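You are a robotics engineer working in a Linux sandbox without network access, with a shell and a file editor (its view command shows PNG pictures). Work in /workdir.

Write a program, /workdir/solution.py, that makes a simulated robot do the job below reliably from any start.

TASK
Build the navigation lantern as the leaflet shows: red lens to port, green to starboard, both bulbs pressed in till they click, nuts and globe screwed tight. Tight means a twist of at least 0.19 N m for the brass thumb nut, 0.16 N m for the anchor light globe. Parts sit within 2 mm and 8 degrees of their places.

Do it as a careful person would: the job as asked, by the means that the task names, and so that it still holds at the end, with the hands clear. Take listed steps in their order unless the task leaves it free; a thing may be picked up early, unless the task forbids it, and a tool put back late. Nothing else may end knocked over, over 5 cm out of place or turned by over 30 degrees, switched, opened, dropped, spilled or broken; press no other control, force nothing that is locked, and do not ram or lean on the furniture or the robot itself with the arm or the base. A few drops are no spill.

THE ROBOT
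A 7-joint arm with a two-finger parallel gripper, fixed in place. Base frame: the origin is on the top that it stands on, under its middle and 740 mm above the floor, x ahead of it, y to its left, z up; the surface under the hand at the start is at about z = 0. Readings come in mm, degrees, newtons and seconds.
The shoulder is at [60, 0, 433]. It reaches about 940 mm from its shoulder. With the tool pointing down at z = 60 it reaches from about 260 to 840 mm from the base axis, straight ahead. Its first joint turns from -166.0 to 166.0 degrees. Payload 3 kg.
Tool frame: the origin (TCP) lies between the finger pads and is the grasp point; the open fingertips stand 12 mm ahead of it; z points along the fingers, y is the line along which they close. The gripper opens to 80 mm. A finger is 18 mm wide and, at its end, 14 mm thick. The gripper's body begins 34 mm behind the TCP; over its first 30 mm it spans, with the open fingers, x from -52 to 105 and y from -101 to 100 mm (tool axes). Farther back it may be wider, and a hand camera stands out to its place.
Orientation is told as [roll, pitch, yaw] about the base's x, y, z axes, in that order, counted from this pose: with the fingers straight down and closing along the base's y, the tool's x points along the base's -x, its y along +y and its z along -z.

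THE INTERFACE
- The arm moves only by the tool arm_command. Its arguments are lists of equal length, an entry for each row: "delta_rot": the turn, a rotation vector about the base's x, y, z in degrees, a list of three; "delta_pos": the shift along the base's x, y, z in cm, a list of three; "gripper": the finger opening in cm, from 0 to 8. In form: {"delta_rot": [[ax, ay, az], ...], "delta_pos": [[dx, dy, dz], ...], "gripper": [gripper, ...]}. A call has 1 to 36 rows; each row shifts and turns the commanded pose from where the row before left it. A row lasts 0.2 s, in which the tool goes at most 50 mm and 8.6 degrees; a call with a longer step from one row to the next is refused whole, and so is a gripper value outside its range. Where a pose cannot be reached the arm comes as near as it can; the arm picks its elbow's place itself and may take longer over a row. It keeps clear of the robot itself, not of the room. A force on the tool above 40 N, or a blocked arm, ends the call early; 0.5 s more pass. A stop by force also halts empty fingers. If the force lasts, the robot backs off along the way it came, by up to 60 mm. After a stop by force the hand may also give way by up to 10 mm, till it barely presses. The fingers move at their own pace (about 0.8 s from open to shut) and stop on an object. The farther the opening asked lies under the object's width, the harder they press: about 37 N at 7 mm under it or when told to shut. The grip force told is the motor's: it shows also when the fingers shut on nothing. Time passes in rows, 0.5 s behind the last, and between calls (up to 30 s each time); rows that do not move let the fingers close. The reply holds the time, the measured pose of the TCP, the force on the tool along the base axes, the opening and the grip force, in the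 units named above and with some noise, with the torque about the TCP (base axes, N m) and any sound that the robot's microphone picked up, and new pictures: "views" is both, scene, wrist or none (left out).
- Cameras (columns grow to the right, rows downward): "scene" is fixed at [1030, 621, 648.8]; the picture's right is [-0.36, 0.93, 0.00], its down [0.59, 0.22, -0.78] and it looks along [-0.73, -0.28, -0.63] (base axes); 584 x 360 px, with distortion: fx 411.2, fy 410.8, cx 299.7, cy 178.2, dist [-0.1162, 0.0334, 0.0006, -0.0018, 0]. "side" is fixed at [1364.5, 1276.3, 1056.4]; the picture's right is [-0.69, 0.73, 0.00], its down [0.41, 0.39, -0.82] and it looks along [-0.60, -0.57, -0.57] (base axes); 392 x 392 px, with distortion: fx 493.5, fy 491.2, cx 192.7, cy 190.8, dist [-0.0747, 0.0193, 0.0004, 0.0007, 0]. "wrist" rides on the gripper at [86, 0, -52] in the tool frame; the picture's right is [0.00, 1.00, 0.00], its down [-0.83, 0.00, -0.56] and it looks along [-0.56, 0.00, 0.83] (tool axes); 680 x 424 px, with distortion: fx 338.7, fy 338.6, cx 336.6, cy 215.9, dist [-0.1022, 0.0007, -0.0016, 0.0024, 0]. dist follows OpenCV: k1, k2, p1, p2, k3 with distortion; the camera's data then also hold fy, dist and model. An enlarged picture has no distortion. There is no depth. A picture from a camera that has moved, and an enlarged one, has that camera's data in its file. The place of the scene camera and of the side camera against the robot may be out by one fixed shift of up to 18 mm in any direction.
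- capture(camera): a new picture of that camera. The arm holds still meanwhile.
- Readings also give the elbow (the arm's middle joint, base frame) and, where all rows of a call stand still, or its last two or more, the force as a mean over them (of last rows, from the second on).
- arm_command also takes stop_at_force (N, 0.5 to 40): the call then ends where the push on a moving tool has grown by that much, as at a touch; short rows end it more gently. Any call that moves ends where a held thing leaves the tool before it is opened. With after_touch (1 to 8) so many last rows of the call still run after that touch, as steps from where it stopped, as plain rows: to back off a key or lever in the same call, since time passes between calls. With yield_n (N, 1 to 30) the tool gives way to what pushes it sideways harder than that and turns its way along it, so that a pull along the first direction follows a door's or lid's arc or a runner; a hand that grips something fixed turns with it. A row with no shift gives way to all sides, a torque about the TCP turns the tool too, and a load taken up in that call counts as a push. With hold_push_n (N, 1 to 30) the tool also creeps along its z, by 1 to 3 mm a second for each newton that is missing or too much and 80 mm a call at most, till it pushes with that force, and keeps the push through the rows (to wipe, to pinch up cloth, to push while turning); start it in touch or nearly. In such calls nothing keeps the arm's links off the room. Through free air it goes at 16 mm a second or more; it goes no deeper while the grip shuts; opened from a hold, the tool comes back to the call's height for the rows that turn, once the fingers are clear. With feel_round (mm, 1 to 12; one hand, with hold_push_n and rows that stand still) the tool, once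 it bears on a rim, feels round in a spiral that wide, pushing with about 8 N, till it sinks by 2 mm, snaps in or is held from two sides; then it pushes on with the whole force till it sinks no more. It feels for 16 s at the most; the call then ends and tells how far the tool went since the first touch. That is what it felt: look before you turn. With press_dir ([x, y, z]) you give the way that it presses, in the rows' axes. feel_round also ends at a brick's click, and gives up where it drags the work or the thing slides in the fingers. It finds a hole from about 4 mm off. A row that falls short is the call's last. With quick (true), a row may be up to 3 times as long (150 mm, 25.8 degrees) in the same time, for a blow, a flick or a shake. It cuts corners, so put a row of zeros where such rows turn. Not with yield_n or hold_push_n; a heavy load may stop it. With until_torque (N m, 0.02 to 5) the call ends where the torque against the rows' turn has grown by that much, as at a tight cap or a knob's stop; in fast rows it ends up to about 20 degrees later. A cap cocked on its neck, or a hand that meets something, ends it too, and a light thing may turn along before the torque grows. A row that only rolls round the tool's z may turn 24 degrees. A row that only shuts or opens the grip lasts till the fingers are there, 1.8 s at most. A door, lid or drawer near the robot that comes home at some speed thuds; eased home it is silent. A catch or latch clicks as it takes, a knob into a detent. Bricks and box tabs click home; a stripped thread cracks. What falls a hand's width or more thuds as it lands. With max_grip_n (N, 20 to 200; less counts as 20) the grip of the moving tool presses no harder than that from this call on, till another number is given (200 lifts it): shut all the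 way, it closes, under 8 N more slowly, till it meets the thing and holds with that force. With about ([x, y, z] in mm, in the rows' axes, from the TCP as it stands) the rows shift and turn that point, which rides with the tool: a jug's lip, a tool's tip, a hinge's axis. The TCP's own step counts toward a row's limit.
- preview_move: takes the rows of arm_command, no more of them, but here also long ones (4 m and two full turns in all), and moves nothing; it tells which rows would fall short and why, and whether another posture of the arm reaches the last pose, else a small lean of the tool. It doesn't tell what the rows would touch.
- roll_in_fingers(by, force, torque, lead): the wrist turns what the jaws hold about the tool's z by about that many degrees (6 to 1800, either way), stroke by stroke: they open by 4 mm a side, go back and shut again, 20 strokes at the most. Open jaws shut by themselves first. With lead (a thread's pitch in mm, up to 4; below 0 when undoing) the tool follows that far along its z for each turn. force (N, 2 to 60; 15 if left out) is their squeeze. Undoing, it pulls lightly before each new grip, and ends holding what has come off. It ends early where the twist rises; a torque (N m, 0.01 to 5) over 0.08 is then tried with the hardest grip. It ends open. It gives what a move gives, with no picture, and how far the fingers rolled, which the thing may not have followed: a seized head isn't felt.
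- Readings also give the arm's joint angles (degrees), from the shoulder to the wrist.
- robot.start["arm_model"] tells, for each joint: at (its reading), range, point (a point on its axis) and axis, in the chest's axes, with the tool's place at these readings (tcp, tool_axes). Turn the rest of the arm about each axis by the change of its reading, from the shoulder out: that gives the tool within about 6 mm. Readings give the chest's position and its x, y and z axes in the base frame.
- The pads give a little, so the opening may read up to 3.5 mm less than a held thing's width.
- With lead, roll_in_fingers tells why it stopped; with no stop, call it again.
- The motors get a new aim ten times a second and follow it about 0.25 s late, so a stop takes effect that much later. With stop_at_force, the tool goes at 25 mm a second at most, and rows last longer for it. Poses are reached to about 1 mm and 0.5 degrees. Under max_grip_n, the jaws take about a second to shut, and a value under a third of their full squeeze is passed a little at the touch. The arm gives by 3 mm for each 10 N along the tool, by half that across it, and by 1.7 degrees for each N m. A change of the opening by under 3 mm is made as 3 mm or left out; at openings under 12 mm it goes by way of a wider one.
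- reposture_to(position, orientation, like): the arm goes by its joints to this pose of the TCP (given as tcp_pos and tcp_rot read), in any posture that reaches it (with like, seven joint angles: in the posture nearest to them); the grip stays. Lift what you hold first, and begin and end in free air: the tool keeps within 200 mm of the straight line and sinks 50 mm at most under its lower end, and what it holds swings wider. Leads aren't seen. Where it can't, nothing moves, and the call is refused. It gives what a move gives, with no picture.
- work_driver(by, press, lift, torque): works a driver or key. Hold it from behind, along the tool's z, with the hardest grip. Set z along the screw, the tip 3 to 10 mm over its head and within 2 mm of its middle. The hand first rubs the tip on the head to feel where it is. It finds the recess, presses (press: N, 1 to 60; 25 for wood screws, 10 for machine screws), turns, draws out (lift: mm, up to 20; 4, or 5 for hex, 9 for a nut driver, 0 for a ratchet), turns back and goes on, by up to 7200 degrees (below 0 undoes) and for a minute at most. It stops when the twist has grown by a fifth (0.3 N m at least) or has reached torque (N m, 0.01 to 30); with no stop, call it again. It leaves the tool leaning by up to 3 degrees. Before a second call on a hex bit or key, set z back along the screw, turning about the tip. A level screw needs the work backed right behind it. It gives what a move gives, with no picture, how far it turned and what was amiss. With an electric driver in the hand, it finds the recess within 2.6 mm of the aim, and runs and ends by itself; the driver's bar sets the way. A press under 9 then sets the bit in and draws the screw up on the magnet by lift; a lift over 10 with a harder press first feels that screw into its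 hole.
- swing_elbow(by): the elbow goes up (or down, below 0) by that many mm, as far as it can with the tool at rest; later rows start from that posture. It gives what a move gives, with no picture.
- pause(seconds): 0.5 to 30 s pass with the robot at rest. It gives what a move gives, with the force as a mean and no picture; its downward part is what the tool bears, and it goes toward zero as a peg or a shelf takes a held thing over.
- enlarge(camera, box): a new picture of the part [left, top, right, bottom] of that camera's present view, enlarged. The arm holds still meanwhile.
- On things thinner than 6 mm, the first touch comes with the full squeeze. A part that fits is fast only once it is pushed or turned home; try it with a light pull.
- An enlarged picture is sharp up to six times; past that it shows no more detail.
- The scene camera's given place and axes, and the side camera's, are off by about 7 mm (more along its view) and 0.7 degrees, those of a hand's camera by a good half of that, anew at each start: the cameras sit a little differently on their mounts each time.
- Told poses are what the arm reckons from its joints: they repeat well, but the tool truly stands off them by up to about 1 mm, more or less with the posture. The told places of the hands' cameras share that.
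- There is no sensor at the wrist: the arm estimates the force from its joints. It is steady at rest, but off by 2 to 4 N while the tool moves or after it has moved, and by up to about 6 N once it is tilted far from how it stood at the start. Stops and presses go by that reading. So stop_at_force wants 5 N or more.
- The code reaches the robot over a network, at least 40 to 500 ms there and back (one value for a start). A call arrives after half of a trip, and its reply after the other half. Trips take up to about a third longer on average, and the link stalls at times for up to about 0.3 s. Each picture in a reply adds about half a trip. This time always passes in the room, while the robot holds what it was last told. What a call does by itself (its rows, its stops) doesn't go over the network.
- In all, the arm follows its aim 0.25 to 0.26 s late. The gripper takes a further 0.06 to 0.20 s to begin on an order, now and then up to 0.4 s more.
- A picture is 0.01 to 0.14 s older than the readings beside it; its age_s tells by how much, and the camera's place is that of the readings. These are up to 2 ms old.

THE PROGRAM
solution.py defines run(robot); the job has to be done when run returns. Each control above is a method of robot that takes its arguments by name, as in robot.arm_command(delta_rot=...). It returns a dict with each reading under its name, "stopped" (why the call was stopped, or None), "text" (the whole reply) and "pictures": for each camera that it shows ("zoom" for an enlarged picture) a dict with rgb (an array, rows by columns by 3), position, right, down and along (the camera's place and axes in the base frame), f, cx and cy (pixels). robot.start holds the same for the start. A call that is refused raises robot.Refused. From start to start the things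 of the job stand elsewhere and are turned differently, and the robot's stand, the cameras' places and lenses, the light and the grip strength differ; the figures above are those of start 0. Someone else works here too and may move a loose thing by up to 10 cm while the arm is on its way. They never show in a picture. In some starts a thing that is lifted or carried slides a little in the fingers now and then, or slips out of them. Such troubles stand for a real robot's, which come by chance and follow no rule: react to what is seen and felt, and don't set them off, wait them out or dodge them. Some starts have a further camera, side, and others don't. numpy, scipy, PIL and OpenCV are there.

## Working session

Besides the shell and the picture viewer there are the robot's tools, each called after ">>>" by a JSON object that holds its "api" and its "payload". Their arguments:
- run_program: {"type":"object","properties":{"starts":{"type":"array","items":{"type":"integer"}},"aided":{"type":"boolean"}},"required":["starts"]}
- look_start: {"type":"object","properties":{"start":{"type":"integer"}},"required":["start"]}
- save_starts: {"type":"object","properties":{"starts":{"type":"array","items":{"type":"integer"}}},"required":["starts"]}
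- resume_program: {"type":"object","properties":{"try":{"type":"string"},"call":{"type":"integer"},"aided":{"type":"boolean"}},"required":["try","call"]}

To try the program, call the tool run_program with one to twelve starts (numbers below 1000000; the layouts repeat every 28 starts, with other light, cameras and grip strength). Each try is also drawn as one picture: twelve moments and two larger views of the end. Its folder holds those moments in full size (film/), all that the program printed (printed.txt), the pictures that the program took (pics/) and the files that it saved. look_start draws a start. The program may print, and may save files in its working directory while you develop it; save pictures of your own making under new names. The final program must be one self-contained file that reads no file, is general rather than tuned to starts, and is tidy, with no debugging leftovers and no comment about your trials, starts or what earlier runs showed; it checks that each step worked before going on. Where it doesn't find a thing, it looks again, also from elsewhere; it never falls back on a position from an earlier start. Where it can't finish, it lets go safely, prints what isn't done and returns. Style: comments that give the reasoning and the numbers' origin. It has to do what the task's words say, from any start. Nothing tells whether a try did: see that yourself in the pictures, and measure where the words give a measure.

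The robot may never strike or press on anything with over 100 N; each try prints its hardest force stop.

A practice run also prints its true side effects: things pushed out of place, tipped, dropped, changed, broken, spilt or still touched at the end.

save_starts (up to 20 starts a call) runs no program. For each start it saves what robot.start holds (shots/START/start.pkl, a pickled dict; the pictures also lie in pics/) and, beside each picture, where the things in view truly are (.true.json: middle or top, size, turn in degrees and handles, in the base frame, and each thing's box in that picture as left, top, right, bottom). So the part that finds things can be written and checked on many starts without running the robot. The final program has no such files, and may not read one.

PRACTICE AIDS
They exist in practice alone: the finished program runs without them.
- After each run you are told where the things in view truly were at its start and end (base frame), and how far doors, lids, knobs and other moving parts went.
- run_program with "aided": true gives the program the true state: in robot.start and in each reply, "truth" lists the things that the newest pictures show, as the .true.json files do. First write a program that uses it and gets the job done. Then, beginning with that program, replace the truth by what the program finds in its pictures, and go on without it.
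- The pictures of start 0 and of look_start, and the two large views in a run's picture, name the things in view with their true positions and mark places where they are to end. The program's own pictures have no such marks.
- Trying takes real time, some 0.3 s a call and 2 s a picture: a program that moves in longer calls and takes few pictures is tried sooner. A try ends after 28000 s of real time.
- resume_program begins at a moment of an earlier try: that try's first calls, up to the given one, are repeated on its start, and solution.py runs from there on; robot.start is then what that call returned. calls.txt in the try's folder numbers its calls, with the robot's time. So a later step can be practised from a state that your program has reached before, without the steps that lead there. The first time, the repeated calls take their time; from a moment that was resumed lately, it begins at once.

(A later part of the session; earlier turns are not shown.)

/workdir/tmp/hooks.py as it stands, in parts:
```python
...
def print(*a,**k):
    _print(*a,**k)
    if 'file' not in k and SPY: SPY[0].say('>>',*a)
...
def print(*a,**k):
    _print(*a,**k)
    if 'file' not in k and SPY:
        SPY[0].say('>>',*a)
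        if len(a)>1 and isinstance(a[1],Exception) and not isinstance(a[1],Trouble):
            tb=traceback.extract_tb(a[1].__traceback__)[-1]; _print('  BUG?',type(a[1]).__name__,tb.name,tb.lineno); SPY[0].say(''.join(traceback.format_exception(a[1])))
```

>>> {"api": "run_program", "payload": {"starts": [98,99,100,101,102,103,104,105,106,107,108,110]}}

```text
start 98: the program ran to its end; ended at 1623 s after 749 calls; force stops 0; side effects: none; picture: runs/039_start98/film.png
truly, at the start (base frame, mm): light screen middle [483.0, 431.0, 32.0], turned -141.0 degrees; light screen middle [550.0, 187.0, 32.0], turned 154.0 degrees; red side lens middle [673.0, 451.0, 32.0], turned -11.0 degrees; white stern lens middle [733.0, 415.0, 32.0], turned 64.0 degrees; green side lens middle [625.0, 206.0, 32.0], turned 55.0 degrees; lantern deck middle [195.0, 231.0, 18.0], turned 180.0 degrees; large lantern bulb middle [408.0, 168.0, 21.0], turned 33.0 degrees; small lantern bulb middle [218.0, 336.0, 18.0], turned -153.0 degrees; brass thumb nut middle [237.0, 458.0, 17.0], turned -67.0 degrees; brass thumb nut middle [292.0, 412.0, 17.0], turned 99.0 degrees; brass thumb nut middle [88.0, 360.0, 17.0], turned -70.0 degrees; anchor light globe middle [9.0, 403.0, 37.0], turned 102.0 degrees; lantern leaflet middle [453.0, 9.0, 133.0], turned 178.0 degrees; lantern foot middle [395.0, 280.0, 58.0], turned 180.0 degrees; lantern kit board middle [395.0, 305.0, 9.0], turned 180.0 degrees
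truly, at the end (base frame, mm): light screen middle [424.0, 291.0, 68.0], turned 23.0 degrees; light screen middle [366.0, 292.0, 68.0], turned 158.0 degrees; red side lens middle [423.0, 261.0, 68.0], turned -34.0 degrees; white stern lens middle [395.0, 309.0, 68.0], turned 90.0 degrees; green side lens middle [368.0, 262.0, 68.0], turned -146.0 degrees; lantern deck middle [396.0, 271.0, 100.0], turned 180.0 degrees; large lantern bulb middle [395.0, 279.0, 65.0], turned 102.0 degrees; small lantern bulb middle [396.0, 279.0, 115.0], turned 11.0 degrees; brass thumb nut middle [395.0, 222.0, 104.0], turned -10.0 degrees; brass thumb nut middle [448.0, 301.0, 103.0], turned 90.0 degrees; brass thumb nut middle [343.0, 301.0, 104.0], turned 166.0 degrees; anchor light globe middle [396.0, 279.0, 124.0], turned -15.0 degrees; lantern foot middle [395.0, 279.0, 58.0], turned 180.0 degrees; lantern kit board middle [395.0, 305.0, 9.0], turned 180.0 degrees; lantern leaflet middle [453.0, 9.0, 133.0], turned 178.0 degrees
Trouble: the nut is no longer as it was seen
reached 19 t0 real 2650 calls 748

start 99: the program ran to its end; ended at 1302 s after 704 calls; force stops 0; side effects: none; picture: runs/039_start99/film.png
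truly, at the start (base frame, mm): light screen middle [415.0, 432.0, 32.0], turned 140.0 degrees; light screen middle [569.0, 256.0, 32.0], turned -24.0 degrees; red side lens middle [661.0, 484.0, 23.0], turned -104.0 degrees; white stern lens middle [706.0, 294.0, 32.0], turned -106.0 degrees; green side lens middle [621.0, 243.0, 32.0], turned -16.0 degrees; lantern deck middle [195.0, 231.0, 18.0], turned -180.0 degrees; large lantern bulb middle [473.0, 147.0, 21.0], turned -14.0 degrees; small lantern bulb middle [246.0, 454.0, 18.0], turned 67.0 degrees; brass thumb nut middle [198.0, 323.0, 17.0], turned -25.0 degrees; brass thumb nut middle [254.0, 319.0, 17.0], turned 48.0 degrees; brass thumb nut middle [39.0, 293.0, 17.0], turned -57.0 degrees; anchor light globe middle [70.0, 357.0, 37.0], turned 76.0 degrees; lantern foot middle [395.0, 280.0, 58.0], turned -180.0 degrees; lantern leaflet middle [389.0, 15.0, 133.0], turned 179.0 degrees; lantern kit board middle [395.0, 305.0, 9.0], turned 180.0 degrees
truly, at the end (base frame, mm): light screen middle [424.0, 292.0, 68.0], turned 23.0 degrees; light screen middle [366.0, 292.0, 68.0], turned 158.0 degrees; red side lens middle [423.0, 262.0, 68.0], turned -34.0 degrees; white stern lens middle [395.0, 309.0, 68.0], turned 90.0 degrees; green side lens middle [368.0, 261.0, 68.0], turned -146.0 degrees; lantern deck middle [395.0, 271.0, 100.0], turned -180.0 degrees; large lantern bulb middle [395.0, 279.0, 65.0], turned -5.0 degrees; small lantern bulb middle [395.0, 279.0, 115.0], turned 43.0 degrees; brass thumb nut middle [448.0, 301.0, 103.0], turned -68.0 degrees; brass thumb nut middle [395.0, 222.0, 104.0], turned 138.0 degrees; brass thumb nut middle [342.0, 301.0, 104.0], turned 107.0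 degrees; anchor light globe middle [395.0, 279.0, 124.0], turned -13.0 degrees; lantern foot middle [395.0, 279.0, 58.0], turned -180.0 degrees; lantern kit board middle [395.0, 305.0, 9.0], turned 180.0 degrees; lantern leaflet middle [389.0, 15.0, 133.0], turned 179.0 degrees
reached 19 t0 real 2173 calls 703

start 100: the program ran to its end; ended at 1567 s after 789 calls; force stops 0; side effects: none; picture: runs/039_start100/film.png
truly, at the start (base frame, mm): light screen middle [366.0, 163.0, 32.0], turned 26.0 degrees; light screen middle [574.0, -68.0, 32.0], turned 30.0 degrees; red side lens middle [578.0, 387.0, 12.0], turned 133.0 degrees; white stern lens middle [712.0, 332.0, 32.0], turned -56.0 degrees; green side lens middle [795.0, 257.0, 32.0], turned 86.0 degrees; lantern deck middle [399.0, -123.0, 18.0], turned -135.0 degrees; large lantern bulb middle [731.0, 108.0, 21.0], turned -107.0 degrees; small lantern bulb middle [332.0, -226.0, 28.0], turned -135.0 degrees; brass thumb nut middle [293.0, -56.0, 17.0], turned -34.0 degrees; brass thumb nut middle [293.0, 55.0, 17.0], turned -23.0 degrees; brass thumb nut middle [203.0, -66.0, 17.0], turned -6.0 degrees; anchor light globe middle [233.0, -216.0, 37.0], turned 126.0 degrees; lantern leaflet middle [668.0, -159.0, 133.0], turned -133.0 degrees; lantern foot middle [506.0, 53.0, 58.0], turned -135.0 degrees; lantern kit board middle [488.0, 71.0, 9.0], turned -135.0 degrees
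truly, at the end (base frame, mm): light screen middle [476.0, 41.0, 68.0], turned -158.0 degrees; light screen middle [518.0, 82.0, 68.0], turned 67.0 degrees; red side lens middle [537.0, 60.0, 68.0], turned 11.0 degrees; white stern lens middle [485.0, 74.0, 68.0], turned 135.0 degrees; green side lens middle [499.0, 21.0, 68.0], turned -102.0 degrees; lantern deck middle [512.0, 47.0, 100.0], turned -135.0 degrees; large lantern bulb middle [505.0, 53.0, 65.0], turned 63.0 degrees; small lantern bulb middle [506.0, 53.0, 115.0], turned -135.0 degrees; brass thumb nut middle [527.0, 106.0, 103.0], turned 3.0 degrees; brass thumb nut middle [546.0, 13.0, 104.0], turned 100.0 degrees; brass thumb nut middle [453.0, 31.0, 104.0], turned -70.0 degrees; anchor light globe middle [506.0, 53.0, 124.0], turned 141.0 degrees; lantern foot middle [505.0, 53.0, 58.0], turned -135.0 degrees; lantern kit board middle [488.0, 71.0, 9.0], turned -135.0 degrees; lantern leaflet middle [668.0, -159.0, 133.0], turned -133.0 degrees
truly, parts that move: blue mailer left front ear turns from 90 (shut) to 0 (open) degrees: -0 at the start, -0 to -0 on the way, -0 at the end; blue mailer front wall turns from 90 (shut) to 0 (open) degrees: 0 at the start, 0 to 0 on the way, 0 at the end; blue mailer right front ear turns from 90 (shut) to 0 (open) degrees: -0 at the start, -0 to -0 on the way, -0 at the end
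reached 19 t0 real 2618 calls 788

start 101: the simulator could not run this start; take another

start 102: the program ran to its end; ended at 1337 s after 782 calls; force stops 0; side effects: none; picture: runs/039_start102/film.png
truly, at the start (base frame, mm): light screen middle [198.0, 511.0, 32.0], turned -13.0 degrees; light screen middle [257.0, 547.0, 32.0], turned 86.0 degrees; red side lens middle [96.0, 736.0, 8.0], turned 45.0 degrees; white stern lens middle [309.0, 722.0, 32.0], turned 101.0 degrees; green side lens middle [406.0, 657.0, 32.0], turned 116.0 degrees; lantern deck middle [369.0, 195.0, 18.0], turned -90.0 degrees; large lantern bulb middle [446.0, 522.0, 21.0], turned -72.0 degrees; small lantern bulb middle [284.0, 183.0, 18.0], turned -56.0 degrees; brass thumb nut middle [158.0, 222.0, 17.0], turned -57.0 degrees; brass thumb nut middle [262.0, 232.0, 17.0], turned 149.0 degrees; brass thumb nut middle [210.0, 129.0, 17.0], turned -90.0 degrees; anchor light globe middle [305.0, 78.0, 37.0], turned -67.0 degrees; lantern foot middle [320.0, 395.0, 58.0], turned -90.0 degrees; lantern kit board middle [295.0, 395.0, 9.0], turned -90.0 degrees
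truly, at the end (base frame, mm): light screen middle [308.0, 366.0, 68.0], turned -113.0 degrees; light screen middle [308.0, 424.0, 68.0], turned 112.0 degrees; red side lens middle [339.0, 421.0, 68.0], turned 57.0 degrees; white stern lens middle [291.0, 395.0, 68.0], turned -180.0 degrees; green side lens middle [339.0, 368.0, 68.0], turned -56.0 degrees; lantern deck middle [329.0, 396.0, 100.0], turned -90.0 degrees; large lantern bulb middle [320.0, 395.0, 65.0], turned -153.0 degrees; small lantern bulb middle [321.0, 396.0, 115.0], turned 121.0 degrees; brass thumb nut middle [299.0, 448.0, 103.0], turned -19.0 degrees; brass thumb nut middle [377.0, 395.0, 104.0], turned -39.0 degrees; brass thumb nut middle [298.0, 342.0, 104.0], turned 107.0 degrees; anchor light globe middle [321.0, 396.0, 124.0], turned -65.0 degrees; lantern foot middle [320.0, 395.0, 58.0], turned -90.0 degrees; lantern kit board middle [295.0, 395.0, 9.0], turned -90.0 degrees; lantern leaflet middle [591.0, 337.0, 133.0], turned -87.0 degrees
reached 19 t0 real 2312 calls 781

start 103: the program ran to its end; ended at 1287 s after 776 calls; force stops 0; side effects: none; picture: runs/039_start103/film.png
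truly, at the start (base frame, mm): light screen middle [767.0, -394.0, 32.0], turned -57.0 degrees; light screen middle [446.0, -446.0, 32.0], turned -73.0 degrees; red side lens middle [727.0, -304.0, 32.0], turned 178.0 degrees; white stern lens middle [740.0, -223.0, 32.0], turned -32.0 degrees; green side lens middle [592.0, -158.0, 32.0], turned -68.0 degrees; lantern deck middle [195.0, -369.0, 18.0], turned 180.0 degrees; large lantern bulb middle [511.0, -457.0, 21.0], turned -175.0 degrees; small lantern bulb middle [187.0, -263.0, 18.0], turned -112.0 degrees; brass thumb nut middle [256.0, -264.0, 17.0], turned -18.0 degrees; brass thumb nut middle [231.0, -142.0, 17.0], turned 77.0 degrees; brass thumb nut middle [139.0, -240.0, 17.0], turned -128.0 degrees; anchor light globe middle [16.0, -207.0, 37.0], turned -16.0 degrees; lantern kit board middle [395.0, -295.0, 9.0], turned 180.0 degrees; lantern foot middle [395.0, -320.0, 58.0], turned 180.0 degrees
truly, at the end (base frame, mm): light screen middle [366.0, -308.0, 68.0], turned 158.0 degrees; light screen middle [424.0, -308.0, 68.0], turned 22.0 degrees; red side lens middle [422.0, -339.0, 68.0], turned -34.0 degrees; white stern lens middle [395.0, -291.0, 68.0], turned 90.0 degrees; green side lens middle [368.0, -339.0, 68.0], turned -146.0 degrees; lantern deck middle [395.0, -329.0, 100.0], turned -180.0 degrees; large lantern bulb middle [395.0, -320.0, 65.0], turned -64.0 degrees; small lantern bulb middle [396.0, -320.0, 115.0], turned -127.0 degrees; brass thumb nut middle [395.0, -377.0, 104.0], turned 146.0 degrees; brass thumb nut middle [448.0, -299.0, 103.0], turned 60.0 degrees; brass thumb nut middle [342.0, -299.0, 104.0], turned 97.0 degrees; anchor light globe middle [396.0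, -320.0, 124.0], turned -3.0 degrees; lantern foot middle [395.0, -320.0, 58.0], turned 180.0 degrees; lantern kit board middle [395.0, -295.0, 9.0], turned -180.0 degrees; lantern leaflet middle [377.0, -598.0, 133.0], turned 178.0 degrees
truly, parts that move: blue mailer front wall turns from 90 (shut) to 0 (open) degrees: 0 at the start, 0 to 0 on the way, 0 at the end
reached 19 t0 real 2130 calls 775

start 104: the program ran to its end; ended at 1417 s after 724 calls; force stops 0; side effects: none; picture: runs/039_start104/film.png
truly, at the start (base frame, mm): light screen middle [487.0, 392.0, 32.0], turned 1.0 degrees; light screen middle [529.0, 314.0, 32.0], turned 148.0 degrees; red side lens middle [766.0, 305.0, 32.0], turned -76.0 degrees; white stern lens middle [658.0, 351.0, 32.0], turned -19.0 degrees; green side lens middle [622.0, 233.0, 32.0], turned 101.0 degrees; lantern deck middle [195.0, 231.0, 18.0], turned 180.0 degrees; large lantern bulb middle [325.0, 155.0, 21.0], turned -9.0 degrees; small lantern bulb middle [103.0, 454.0, 18.0], turned 70.0 degrees; brass thumb nut middle [263.0, 356.0, 17.0], turned -61.0 degrees; brass thumb nut middle [170.0, 431.0, 17.0], turned -96.0 degrees; brass thumb nut middle [32.0, 417.0, 17.0], turned 162.0 degrees; anchor light globe middle [4.0, 291.0, 37.0], turned 94.0 degrees; lantern foot middle [395.0, 280.0, 58.0], turned 180.0 degrees; lantern kit board middle [395.0, 305.0, 9.0], turned 180.0 degrees; lantern leaflet middle [417.0, 15.0, 133.0], turned 180.0 degrees
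truly, at the end (base frame, mm): light screen middle [366.0, 292.0, 68.0], turned 157.0 degrees; light screen middle [424.0, 292.0, 68.0], turned 22.0 degrees; red side lens middle [422.0, 262.0, 68.0], turned -34.0 degrees; white stern lens middle [395.0, 309.0, 68.0], turned 90.0 degrees; green side lens middle [368.0, 262.0, 68.0], turned -146.0 degrees; lantern deck middle [395.0, 271.0, 100.0], turned 180.0 degrees; large lantern bulb middle [395.0, 280.0, 65.0], turned -20.0 degrees; small lantern bulb middle [395.0, 280.0, 115.0], turned 111.0 degrees; brass thumb nut middle [395.0, 223.0, 104.0], turned 34.0 degrees; brass thumb nut middle [448.0, 301.0, 103.0], turned -104.0 degrees; brass thumb nut middle [342.0, 302.0, 104.0], turned 18.0 degrees; anchor light globe middle [395.0, 280.0, 124.0], turned -25.0 degrees; lantern foot middle [395.0, 280.0, 58.0], turned 180.0 degrees; lantern kit board middle [395.0, 305.0, 9.0], turned 180.0 degrees; lantern leaflet middle [417.0, 15.0, 133.0], turned 180.0 degrees
reached 19 t0 real 2299 calls 723

start 105: the program ran to its end; ended at 1333 s after 801 calls; force stops 0; side effects: none; picture: runs/039_start105/film.png
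truly, at the start (base frame, mm): light screen middle [144.0, 569.0, 32.0], turned 139.0 degrees; light screen middle [436.0, 436.0, 32.0], turned -60.0 degrees; red side lens middle [265.0, 651.0, 32.0], turned 129.0 degrees; white stern lens middle [304.0, 707.0, 32.0], turned -104.0 degrees; green side lens middle [392.0, 696.0, 32.0], turned -42.0 degrees; lantern deck middle [369.0, 195.0, 18.0], turned -90.0 degrees; large lantern bulb middle [326.0, 566.0, 21.0], turned -137.0 degrees; small lantern bulb middle [197.0, 180.0, 18.0], turned -13.0 degrees; brass thumb nut middle [219.0, 225.0, 17.0], turned -150.0 degrees; brass thumb nut middle [275.0, 212.0, 17.0], turned 75.0 degrees; anchor light globe middle [202.0, 62.0, 37.0], turned 176.0 degrees
truly, at the end (base frame, mm): light screen middle [308.0, 365.0, 68.0], turned -113.0 degrees; light screen middle [308.0, 424.0, 68.0], turned 113.0 degrees; red side lens middle [338.0, 421.0, 68.0], turned 58.0 degrees; white stern lens middle [291.0, 395.0, 68.0], turned -180.0 degrees; green side lens middle [338.0, 368.0, 68.0], turned -56.0 degrees; lantern deck middle [328.0, 395.0, 100.0], turned -90.0 degrees; large lantern bulb middle [320.0, 395.0, 65.0], turned -139.0 degrees; small lantern bulb middle [320.0, 395.0, 115.0], turned 131.0 degrees; brass thumb nut middle [298.0, 448.0, 103.0], turned -94.0 degrees; brass thumb nut middle [377.0, 395.0, 104.0], turned -114.0 degrees; brass thumb nut middle [298.0, 342.0, 104.0], turned -39.0 degrees; anchor light globe middle [320.0, 395.0, 124.0], turned -149.0 degrees; lantern foot middle [320.0, 395.0, 58.0], turned -90.0 degrees; lantern kit board middle [295.0, 395.0, 9.0], turned -90.0 degrees; lantern leaflet middle [586.0, 359.0, 133.0],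 turned -93.0 degrees
reached 19 t0 real 2170 calls 800

start 106: the program ran to its end; ended at 1620 s after 910 calls; force stops 0; side effects: none; picture: runs/039_start106/film.png
truly, at the start (base frame, mm): light screen middle [428.0, 231.0, 32.0], turned 30.0 degrees; light screen middle [613.0, -18.0, 32.0], turned 113.0 degrees; red side lens middle [629.0, 407.0, 32.0], turned -117.0 degrees; white stern lens middle [712.0, 310.0, 32.0], turned 35.0 degrees; green side lens middle [802.0, 233.0, 32.0], turned 98.0 degrees; lantern deck middle [398.0, -123.0, 18.0], turned -135.0 degrees; large lantern bulb middle [714.0, 91.0, 21.0], turned -42.0 degrees; small lantern bulb middle [332.0, -226.0, 28.0], turned -135.0 degrees; brass thumb nut middle [350.0, -26.0, 17.0], turned -156.0 degrees; brass thumb nut middle [285.0, -45.0, 17.0], turned -49.0 degrees; brass thumb nut middle [190.0, -74.0, 17.0], turned -71.0 degrees; anchor light globe middle [199.0, -171.0, 37.0], turned -9.0 degrees; lantern foot middle [506.0, 53.0, 58.0], turned -135.0 degrees; lantern kit board middle [488.0, 71.0, 9.0], turned -135.0 degrees
truly, at the end (base frame, mm): light screen middle [476.0, 41.0, 68.0], turned -158.0 degrees; light screen middle [518.0, 82.0, 68.0], turned 67.0 degrees; red side lens middle [537.0, 59.0, 68.0], turned 12.0 degrees; white stern lens middle [485.0, 74.0, 68.0], turned 135.0 degrees; green side lens middle [500.0, 21.0, 68.0], turned -101.0 degrees; lantern deck middle [512.0, 47.0, 100.0], turned -135.0 degrees; large lantern bulb middle [505.0, 53.0, 65.0], turned 75.0 degrees; small lantern bulb middle [506.0, 53.0, 115.0], turned -132.0 degrees; brass thumb nut middle [546.0, 13.0, 104.0], turned -33.0 degrees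; brass thumb nut middle [527.0, 106.0, 103.0], turned 22.0 degrees; brass thumb nut middle [453.0, 31.0, 104.0], turned -151.0 degrees; anchor light globe middle [506.0, 53.0, 124.0], turned 38.0 degrees; lantern foot middle [505.0, 53.0, 58.0], turned -135.0 degrees; lantern kit board middle [488.0, 71.0, 9.0], turned -135.0 degrees; lantern leaflet middle [713.0, -99.0, 133.0], turned -135.0 degrees
truly, parts that move: blue mailer left front ear turns from 90 (shut) to 0 (open) degrees: -0 at the start, -0 to -0 on the way, -0 at the end; blue mailer front wall turns from 90 (shut) to 0 (open) degrees: 0 at the start, 0 to 0 on the way, 0 at the end
Trouble: stopped on the way: the held thing left the tool; the commanded pose is now the measured one
reached 19 t0 real 2510 calls 909

start 107: the program ran to its end; ended at 1251 s after 731 calls; force stops 0; side effects: none; picture: runs/039_start107/film.png
truly, at the start (base frame, mm): light screen middle [397.0, 725.0, 32.0], turned -88.0 degrees; light screen middle [405.0, 614.0, 32.0], turned 104.0 degrees; red side lens middle [158.0, 742.0, 32.0], turned -133.0 degrees; white stern lens middle [270.0, 711.0, 32.0], turned -179.0 degrees; green side lens middle [285.0, 625.0, 32.0], turned 105.0 degrees; lantern deck middle [369.0, 195.0, 18.0], turned -90.0 degrees; large lantern bulb middle [265.0, 558.0, 21.0], turned -5.0 degrees; small lantern bulb middle [395.0, 75.0, 28.0], turned -90.0 degrees; brass thumb nut middle [185.0, 292.0, 17.0], turned 111.0 degrees; brass thumb nut middle [258.0, 226.0, 17.0], turned -159.0 degrees; brass thumb nut middle [189.0, 77.0, 17.0], turned -156.0 degrees; anchor light globe middle [301.0, 78.0, 37.0], turned 138.0 degrees; lantern foot middle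 [320.0, 395.0, 58.0], turned -90.0 degrees; lantern kit board middle [295.0, 395.0, 9.0], turned -90.0 degrees; lantern leaflet middle [584.0, 407.0, 133.0], turned -91.0 degrees
truly, at the end (base frame, mm): light screen middle [308.0, 366.0, 68.0], turned -113.0 degrees; light screen middle [308.0, 424.0, 68.0], turned 113.0 degrees; red side lens middle [339.0, 421.0, 68.0], turned 56.0 degrees; white stern lens middle [291.0, 396.0, 68.0], turned 180.0 degrees; green side lens middle [339.0, 368.0, 68.0], turned -56.0 degrees; lantern deck middle [328.0, 395.0, 100.0], turned -90.0 degrees; large lantern bulb middle [320.0, 395.0, 65.0], turned 154.0 degrees; small lantern bulb middle [320.0, 395.0, 115.0], turned -14.0 degrees; brass thumb nut middle [377.0, 395.0, 104.0], turned -102.0 degrees; brass thumb nut middle [298.0, 447.0, 103.0], turned -170.0 degrees; brass thumb nut middle [298.0, 342.0, 104.0], turned 11.0 degrees; anchor light globe middle [320.0, 395.0, 124.0], turned 139.0 degrees; lantern foot middle [320.0, 395.0, 58.0], turned -90.0 degrees; lantern kit board middle [295.0, 395.0, 9.0], turned -90.0 degrees; lantern leaflet middle [584.0, 407.0, 133.0], turned -91.0 degrees
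reached 19 t0 real 2058 calls 730

start 108: the program ran to its end; ended at 1194 s after 722 calls; force stops 0; side effects: none; picture: runs/039_start108/film.png
truly, at the start (base frame, mm): light screen middle [528.0, 413.0, 32.0], turned 41.0 degrees; light screen middle [592.0, 241.0, 32.0], turned 4.0 degrees; red side lens middle [746.0, 337.0, 32.0], turned -5.0 degrees; white stern lens middle [653.0, 317.0, 32.0], turned -160.0 degrees; green side lens middle [769.0, 212.0, 32.0], turned 115.0 degrees; lantern deck middle [195.0, 231.0, 18.0], turned 180.0 degrees; large lantern bulb middle [598.0, 194.0, 21.0], turned 72.0 degrees; small lantern bulb middle [150.0, 320.0, 18.0], turned 123.0 degrees; brass thumb nut middle [297.0, 452.0, 17.0], turned -68.0 degrees; brass thumb nut middle [247.0, 349.0, 17.0], turned -68.0 degrees; brass thumb nut middle [47.0, 420.0, 17.0], turned -173.0 degrees; anchor light globe middle [114.0, 413.0, 37.0], turned 2.0 degrees; lantern foot middle [395.0, 280.0, 58.0], turned 180.0 degrees; lantern kit board middle [395.0, 305.0, 9.0], turned 180.0 degrees; lantern leaflet middle [405.0, 10.0, 133.0], turned 179.0 degrees
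truly, at the end (base frame, mm): light screen middle [424.0, 292.0, 68.0], turned 23.0 degrees; light screen middle [366.0, 292.0, 68.0], turned 158.0 degrees; red side lens middle [423.0, 262.0, 68.0], turned -34.0 degrees; white stern lens middle [395.0, 308.0, 68.0], turned 90.0 degrees; green side lens middle [368.0, 262.0, 68.0], turned -146.0 degrees; lantern deck middle [395.0, 271.0, 100.0], turned -180.0 degrees; large lantern bulb middle [395.0, 279.0, 65.0], turned 92.0 degrees; small lantern bulb middle [395.0, 279.0, 115.0], turned 29.0 degrees; brass thumb nut middle [448.0, 301.0, 103.0], turned -63.0 degrees; brass thumb nut middle [395.0, 222.0, 104.0], turned 22.0 degrees; brass thumb nut middle [343.0, 301.0, 104.0], turned -36.0 degrees; anchor light globe middle [395.0, 279.0, 124.0], turned -74.0 degrees; lantern foot middle [395.0, 279.0, 58.0], turned 180.0 degrees; lantern kit board middle [395.0, 305.0, 9.0], turned 180.0 degrees; lantern leaflet middle [405.0, 10.0, 133.0], turned 179.0 degrees
Trouble: the arm can't go there: it found no way there; nothing moved
reached 19 t0 real 2034 calls 721

start 110: the program ran to its end; ended at 1484 s after 860 calls; force stops 0; side effects: none; picture: runs/039_start110/film.png
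truly, at the start (base frame, mm): light screen middle [173.0, 500.0, 32.0], turned -25.0 degrees; light screen middle [280.0, 615.0, 32.0], turned 51.0 degrees; red side lens middle [316.0, 747.0, 32.0], turned 77.0 degrees; white stern lens middle [199.0, 644.0, 32.0], turned -3.0 degrees; green side lens middle [119.0, 616.0, 12.0], turned -151.0 degrees; lantern deck middle [369.0, 195.0, 18.0], turned -90.0 degrees; large lantern bulb middle [450.0, 483.0, 21.0], turned 84.0 degrees; small lantern bulb middle [335.0, 105.0, 18.0], turned -59.0 degrees; brass thumb nut middle [145.0, 265.0, 17.0], turned 160.0 degrees; brass thumb nut middle [279.0, 207.0, 17.0], turned 57.0 degrees; brass thumb nut middle [278.0, 116.0, 17.0], turned 161.0 degrees; anchor light globe middle [263.0, 49.0, 37.0], turned 104.0 degrees; lantern foot middle [320.0, 395.0, 58.0], turned -90.0 degrees; lantern kit board middle [295.0, 395.0, 9.0], turned -90.0 degrees; lantern leaflet middle [581.0, 432.0, 133.0], turned -90.0 degrees
truly, at the end (base frame, mm): light screen middle [308.0, 424.0, 68.0], turned 113.0 degrees; light screen middle [308.0, 366.0, 68.0], turned -112.0 degrees; red side lens middle [339.0, 422.0, 68.0], turned 56.0 degrees; white stern lens middle [291.0, 396.0, 68.0], turned 180.0 degrees; green side lens middle [338.0, 368.0, 68.0], turned -56.0 degrees; lantern deck middle [329.0, 395.0, 100.0], turned -90.0 degrees; large lantern bulb middle [320.0, 395.0, 65.0], turned -169.0 degrees; small lantern bulb middle [320.0, 395.0, 115.0], turned -177.0 degrees; brass thumb nut middle [299.0, 448.0, 103.0], turned 171.0 degrees; brass thumb nut middle [377.0, 395.0, 104.0], turned 170.0 degrees; brass thumb nut middle [298.0, 342.0, 104.0], turned 4.0 degrees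; anchor light globe middle [320.0, 395.0, 124.0], turned -176.0 degrees; lantern foot middle [320.0, 395.0, 58.0], turned -90.0 degrees; lantern kit board middle [295.0, 395.0, 9.0], turned -90.0 degrees; lantern leaflet middle [581.0, 432.0, 133.0], turned -90.0 degrees
truly, parts that move: blue mailer left front ear turns from 90 (shut) to 0 (open) degrees: -0 at the start, -0 to -0 on the way, -0 at the end; blue mailer front wall turns from 90 (shut) to 0 (open) degrees: 0 at the start, 0 to 0 on the way, 0 at the end; blue mailer right front ear turns from 90 (shut) to 0 (open) degrees: -0 at the start, -0 to -0 on the way, -0 at the end
reached 19 t0 real 2449 calls 859
```

```bash
cd /workdir && cp -r src src_bak14 && for d in runs/039_start*; do [ -f $d/trace.txt ] || continue; echo "$d snaps $(grep -c 'snap' $d/trace.txt) nut-torque-stops $(grep -c 'until_torque.*torque' $d/trace.txt) globe: $(grep roll_in $d/trace.txt | sed 's/.*g[0-9.]* //' | cut -c1-60 | tr '\n' ';') crack $(grep -c crack $d/trace.txt) thud $(grep -c thud $d/trace.txt) maxF $(python - <<E
import re,numpy as np
print(round(max(np.linalg.norm(eval(m)) for m in re.findall(r' F(\[[^\]]*\])',open('$d/trace.txt').read()))))
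E
)"; done; grep -n -B3 -A3 "can't go there" runs/039_start108/trace.txt | cut -c1-220; grep 'until_torque' runs/039_start108/trace.txt | cut -c1-330 | head -3;  grep 'roll_in' runs/039_start108/trace.txt | cut -c1-400
```

```text
runs/039_start100 snaps 2 nut-torque-stops 6 globe: the twist at the wrist rose to the torque asked for mean for;the twist at the wrist rose to the torque asked for mean for; crack 0 thud 0 maxF 10
runs/039_start102 snaps 2 nut-torque-stops 6 globe: the twist at the wrist rose to the torque asked for mean for;the twist at the wrist rose to the torque asked for mean for; crack 0 thud 0 maxF 6
runs/039_start103 snaps 2 nut-torque-stops 6 globe: the twist at the wrist rose to the torque asked for mean for;the twist at the wrist rose to the torque asked for mean for; crack 0 thud 0 maxF 8
runs/039_start104 snaps 2 nut-torque-stops 6 globe: the twist at the wrist rose to the torque asked for mean for;the twist at the wrist rose to the torque asked for mean for; crack 0 thud 0 maxF 6
runs/039_start105 snaps 2 nut-torque-stops 6 globe: the twist at the wrist rose to the torque asked for mean for;the twist at the wrist rose to the torque asked for mean for; crack 0 thud 0 maxF 8
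runs/039_start106 snaps 2 nut-torque-stops 6 globe: the twist at the wrist rose to the torque asked for mean for;the twist at the wrist rose to the torque asked for mean for; crack 0 thud 0 maxF 8
runs/039_start107 snaps 2 nut-torque-stops 6 globe: the twist at the wrist rose to the torque asked for mean for;the twist at the wrist rose to the torque asked for mean for; crack 0 thud 0 maxF 6
runs/039_start108 snaps 2 nut-torque-stops 6 globe: the twist at the wrist rose to the torque asked for mean for;the twist at the wrist rose to the torque asked for mean for; crack 0 thud 0 maxF 6
runs/039_start110 snaps 2 nut-torque-stops 6 globe: the twist at the wrist rose to the torque asked for mean for;the twist at the wrist rose to the torque asked for mean for; crack 0 thud 0 maxF 6
runs/039_start98 snaps 2 nut-torque-stops 6 globe: the twist at the wrist rose to the torque asked for mean for;the twist at the wrist rose to the torque asked for mean for; crack 0 thud 0 maxF 11
runs/039_start99 snaps 2 nut-torque-stops 6 globe: the twist at the wrist rose to the torque asked for mean for;the twist at the wrist rose to the torque asked for mean for; crack 0 thud 0 maxF 5
825-639 reposture_to {'position': [9.1, 392.4, 117.4], 'orientation': [0.0, 67.5, 160.0]} REFUSED it found no way there; nothing moved
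826-640 reposture_to {position: [22.6,367.5,103.8],orientation: [31.1,53.4,-179.7]} -> t1020 p[22.5,367.4,104.0] r[31.3,53.4,-179.6] F[-1.5,2.6,-3.0] M[-0.49,-0.49,-0.29] w17.3 g25.4  
827-641 reposture_to {'position': [9.1, 392.4, 117.4], 'orientation': [0.0, 67.5, 160.0]} REFUSED it found no way there; nothing moved
828:   # >> Trouble: the arm can't go there: it found no way there; nothing moved
829-642 arm_command {n: 4,d: [0.0,0.0,60.0],r: [-0.0,0.0,-0.0],g: 0.0} -> t1022 p[22.4,367.3,163.5] r[31.4,53.4,-179.6] F[-1.0,2.0,-3.2] M[-0.37,-0.45,-0.12] w17.3 g26.1  
830-643 pause {seconds: 0.5} -> t1023 p[22.4,367.5,163.3] r[31.3,53.4,-179.6] F[-1.1,1.9,-3.0] M[-0.36,-0.45,-0.11] w17.3 g26.2  mean force: [-1.1, 1.95, -3.11]
831-644 enlarge {camera: wrist,box: [0,0,680,424]} ->   0.73 times; it has an f, cx and cy of its own
510 arm_command {n: 14,d: [0.0,0.0,-0.8],r: [0.0,0.0,-280.0],g: 0.0,until_torque: 0.25} -> t824 p[395.9,222.9,111.6] r[0.1,0.0,55.8] F[-0.8,0.6,0.4] M[0.07,-0.02,-0.17] w24.3 g25.7 stopped in row 9: the torque grew by the amount asked; the commanded pose is now the measured one stopped in row 9: the torque grew by the amount ask
531 arm_command {n: 14,d: [0.0,0.0,-0.8],r: [0.0,0.0,-280.0],g: 0.0,until_torque: 0.25} -> t860 p[448.4,300.8,112.4] r[0.0,0.1,-161.7] F[-0.2,1.5,0.9] M[-0.11,0.01,-0.05] w23.9 g25.8 stopped in row 4: the torque grew by the amount asked; the commanded pose is now the measured one stopped in row 4: the torque grew by the amount a
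550 arm_command {n: 14,d: [0.0,0.0,-0.8],r: [0.0,0.0,-280.0],g: 0.0,until_torque: 0.25} -> t892 p[342.8,301.4,112.4] r[-0.1,0.0,-94.4] F[0.8,-0.2,0.6] M[0.11,-0.15,0.11] w24.1 g26.0  
715 roll_in_fingers {by: 1181.4044823264476,lead: 3.0,force: 30,torque: 0.35} -> t1175 p[395.6,279.1,142.6] r[-0.2,0.1,50.6] F[0.7,0.1,0.4] M[0.03,0.02,-0.11] w65.2 g0.1 the twist at the wrist rose to the torque asked for mean force: [0.64, 0.12, 0.24] | fingers rolled: 704.0 | strokes: 6
716 roll_in_fingers {by: 180.0,lead: 3.0,force: 30,torque: 0.35} -> t1187 p[396.2,279.5,142.2] r[0.0,-0.1,46.0] F[-0.3,0.1,0.0] M[-0.26,-0.11,-0.27] w65.4 g0.1 the twist at the wrist rose to the torque asked for mean force: [-0.33, 0.24, 0.01] | fingers rolled: 0.0 | strokes: 2
```

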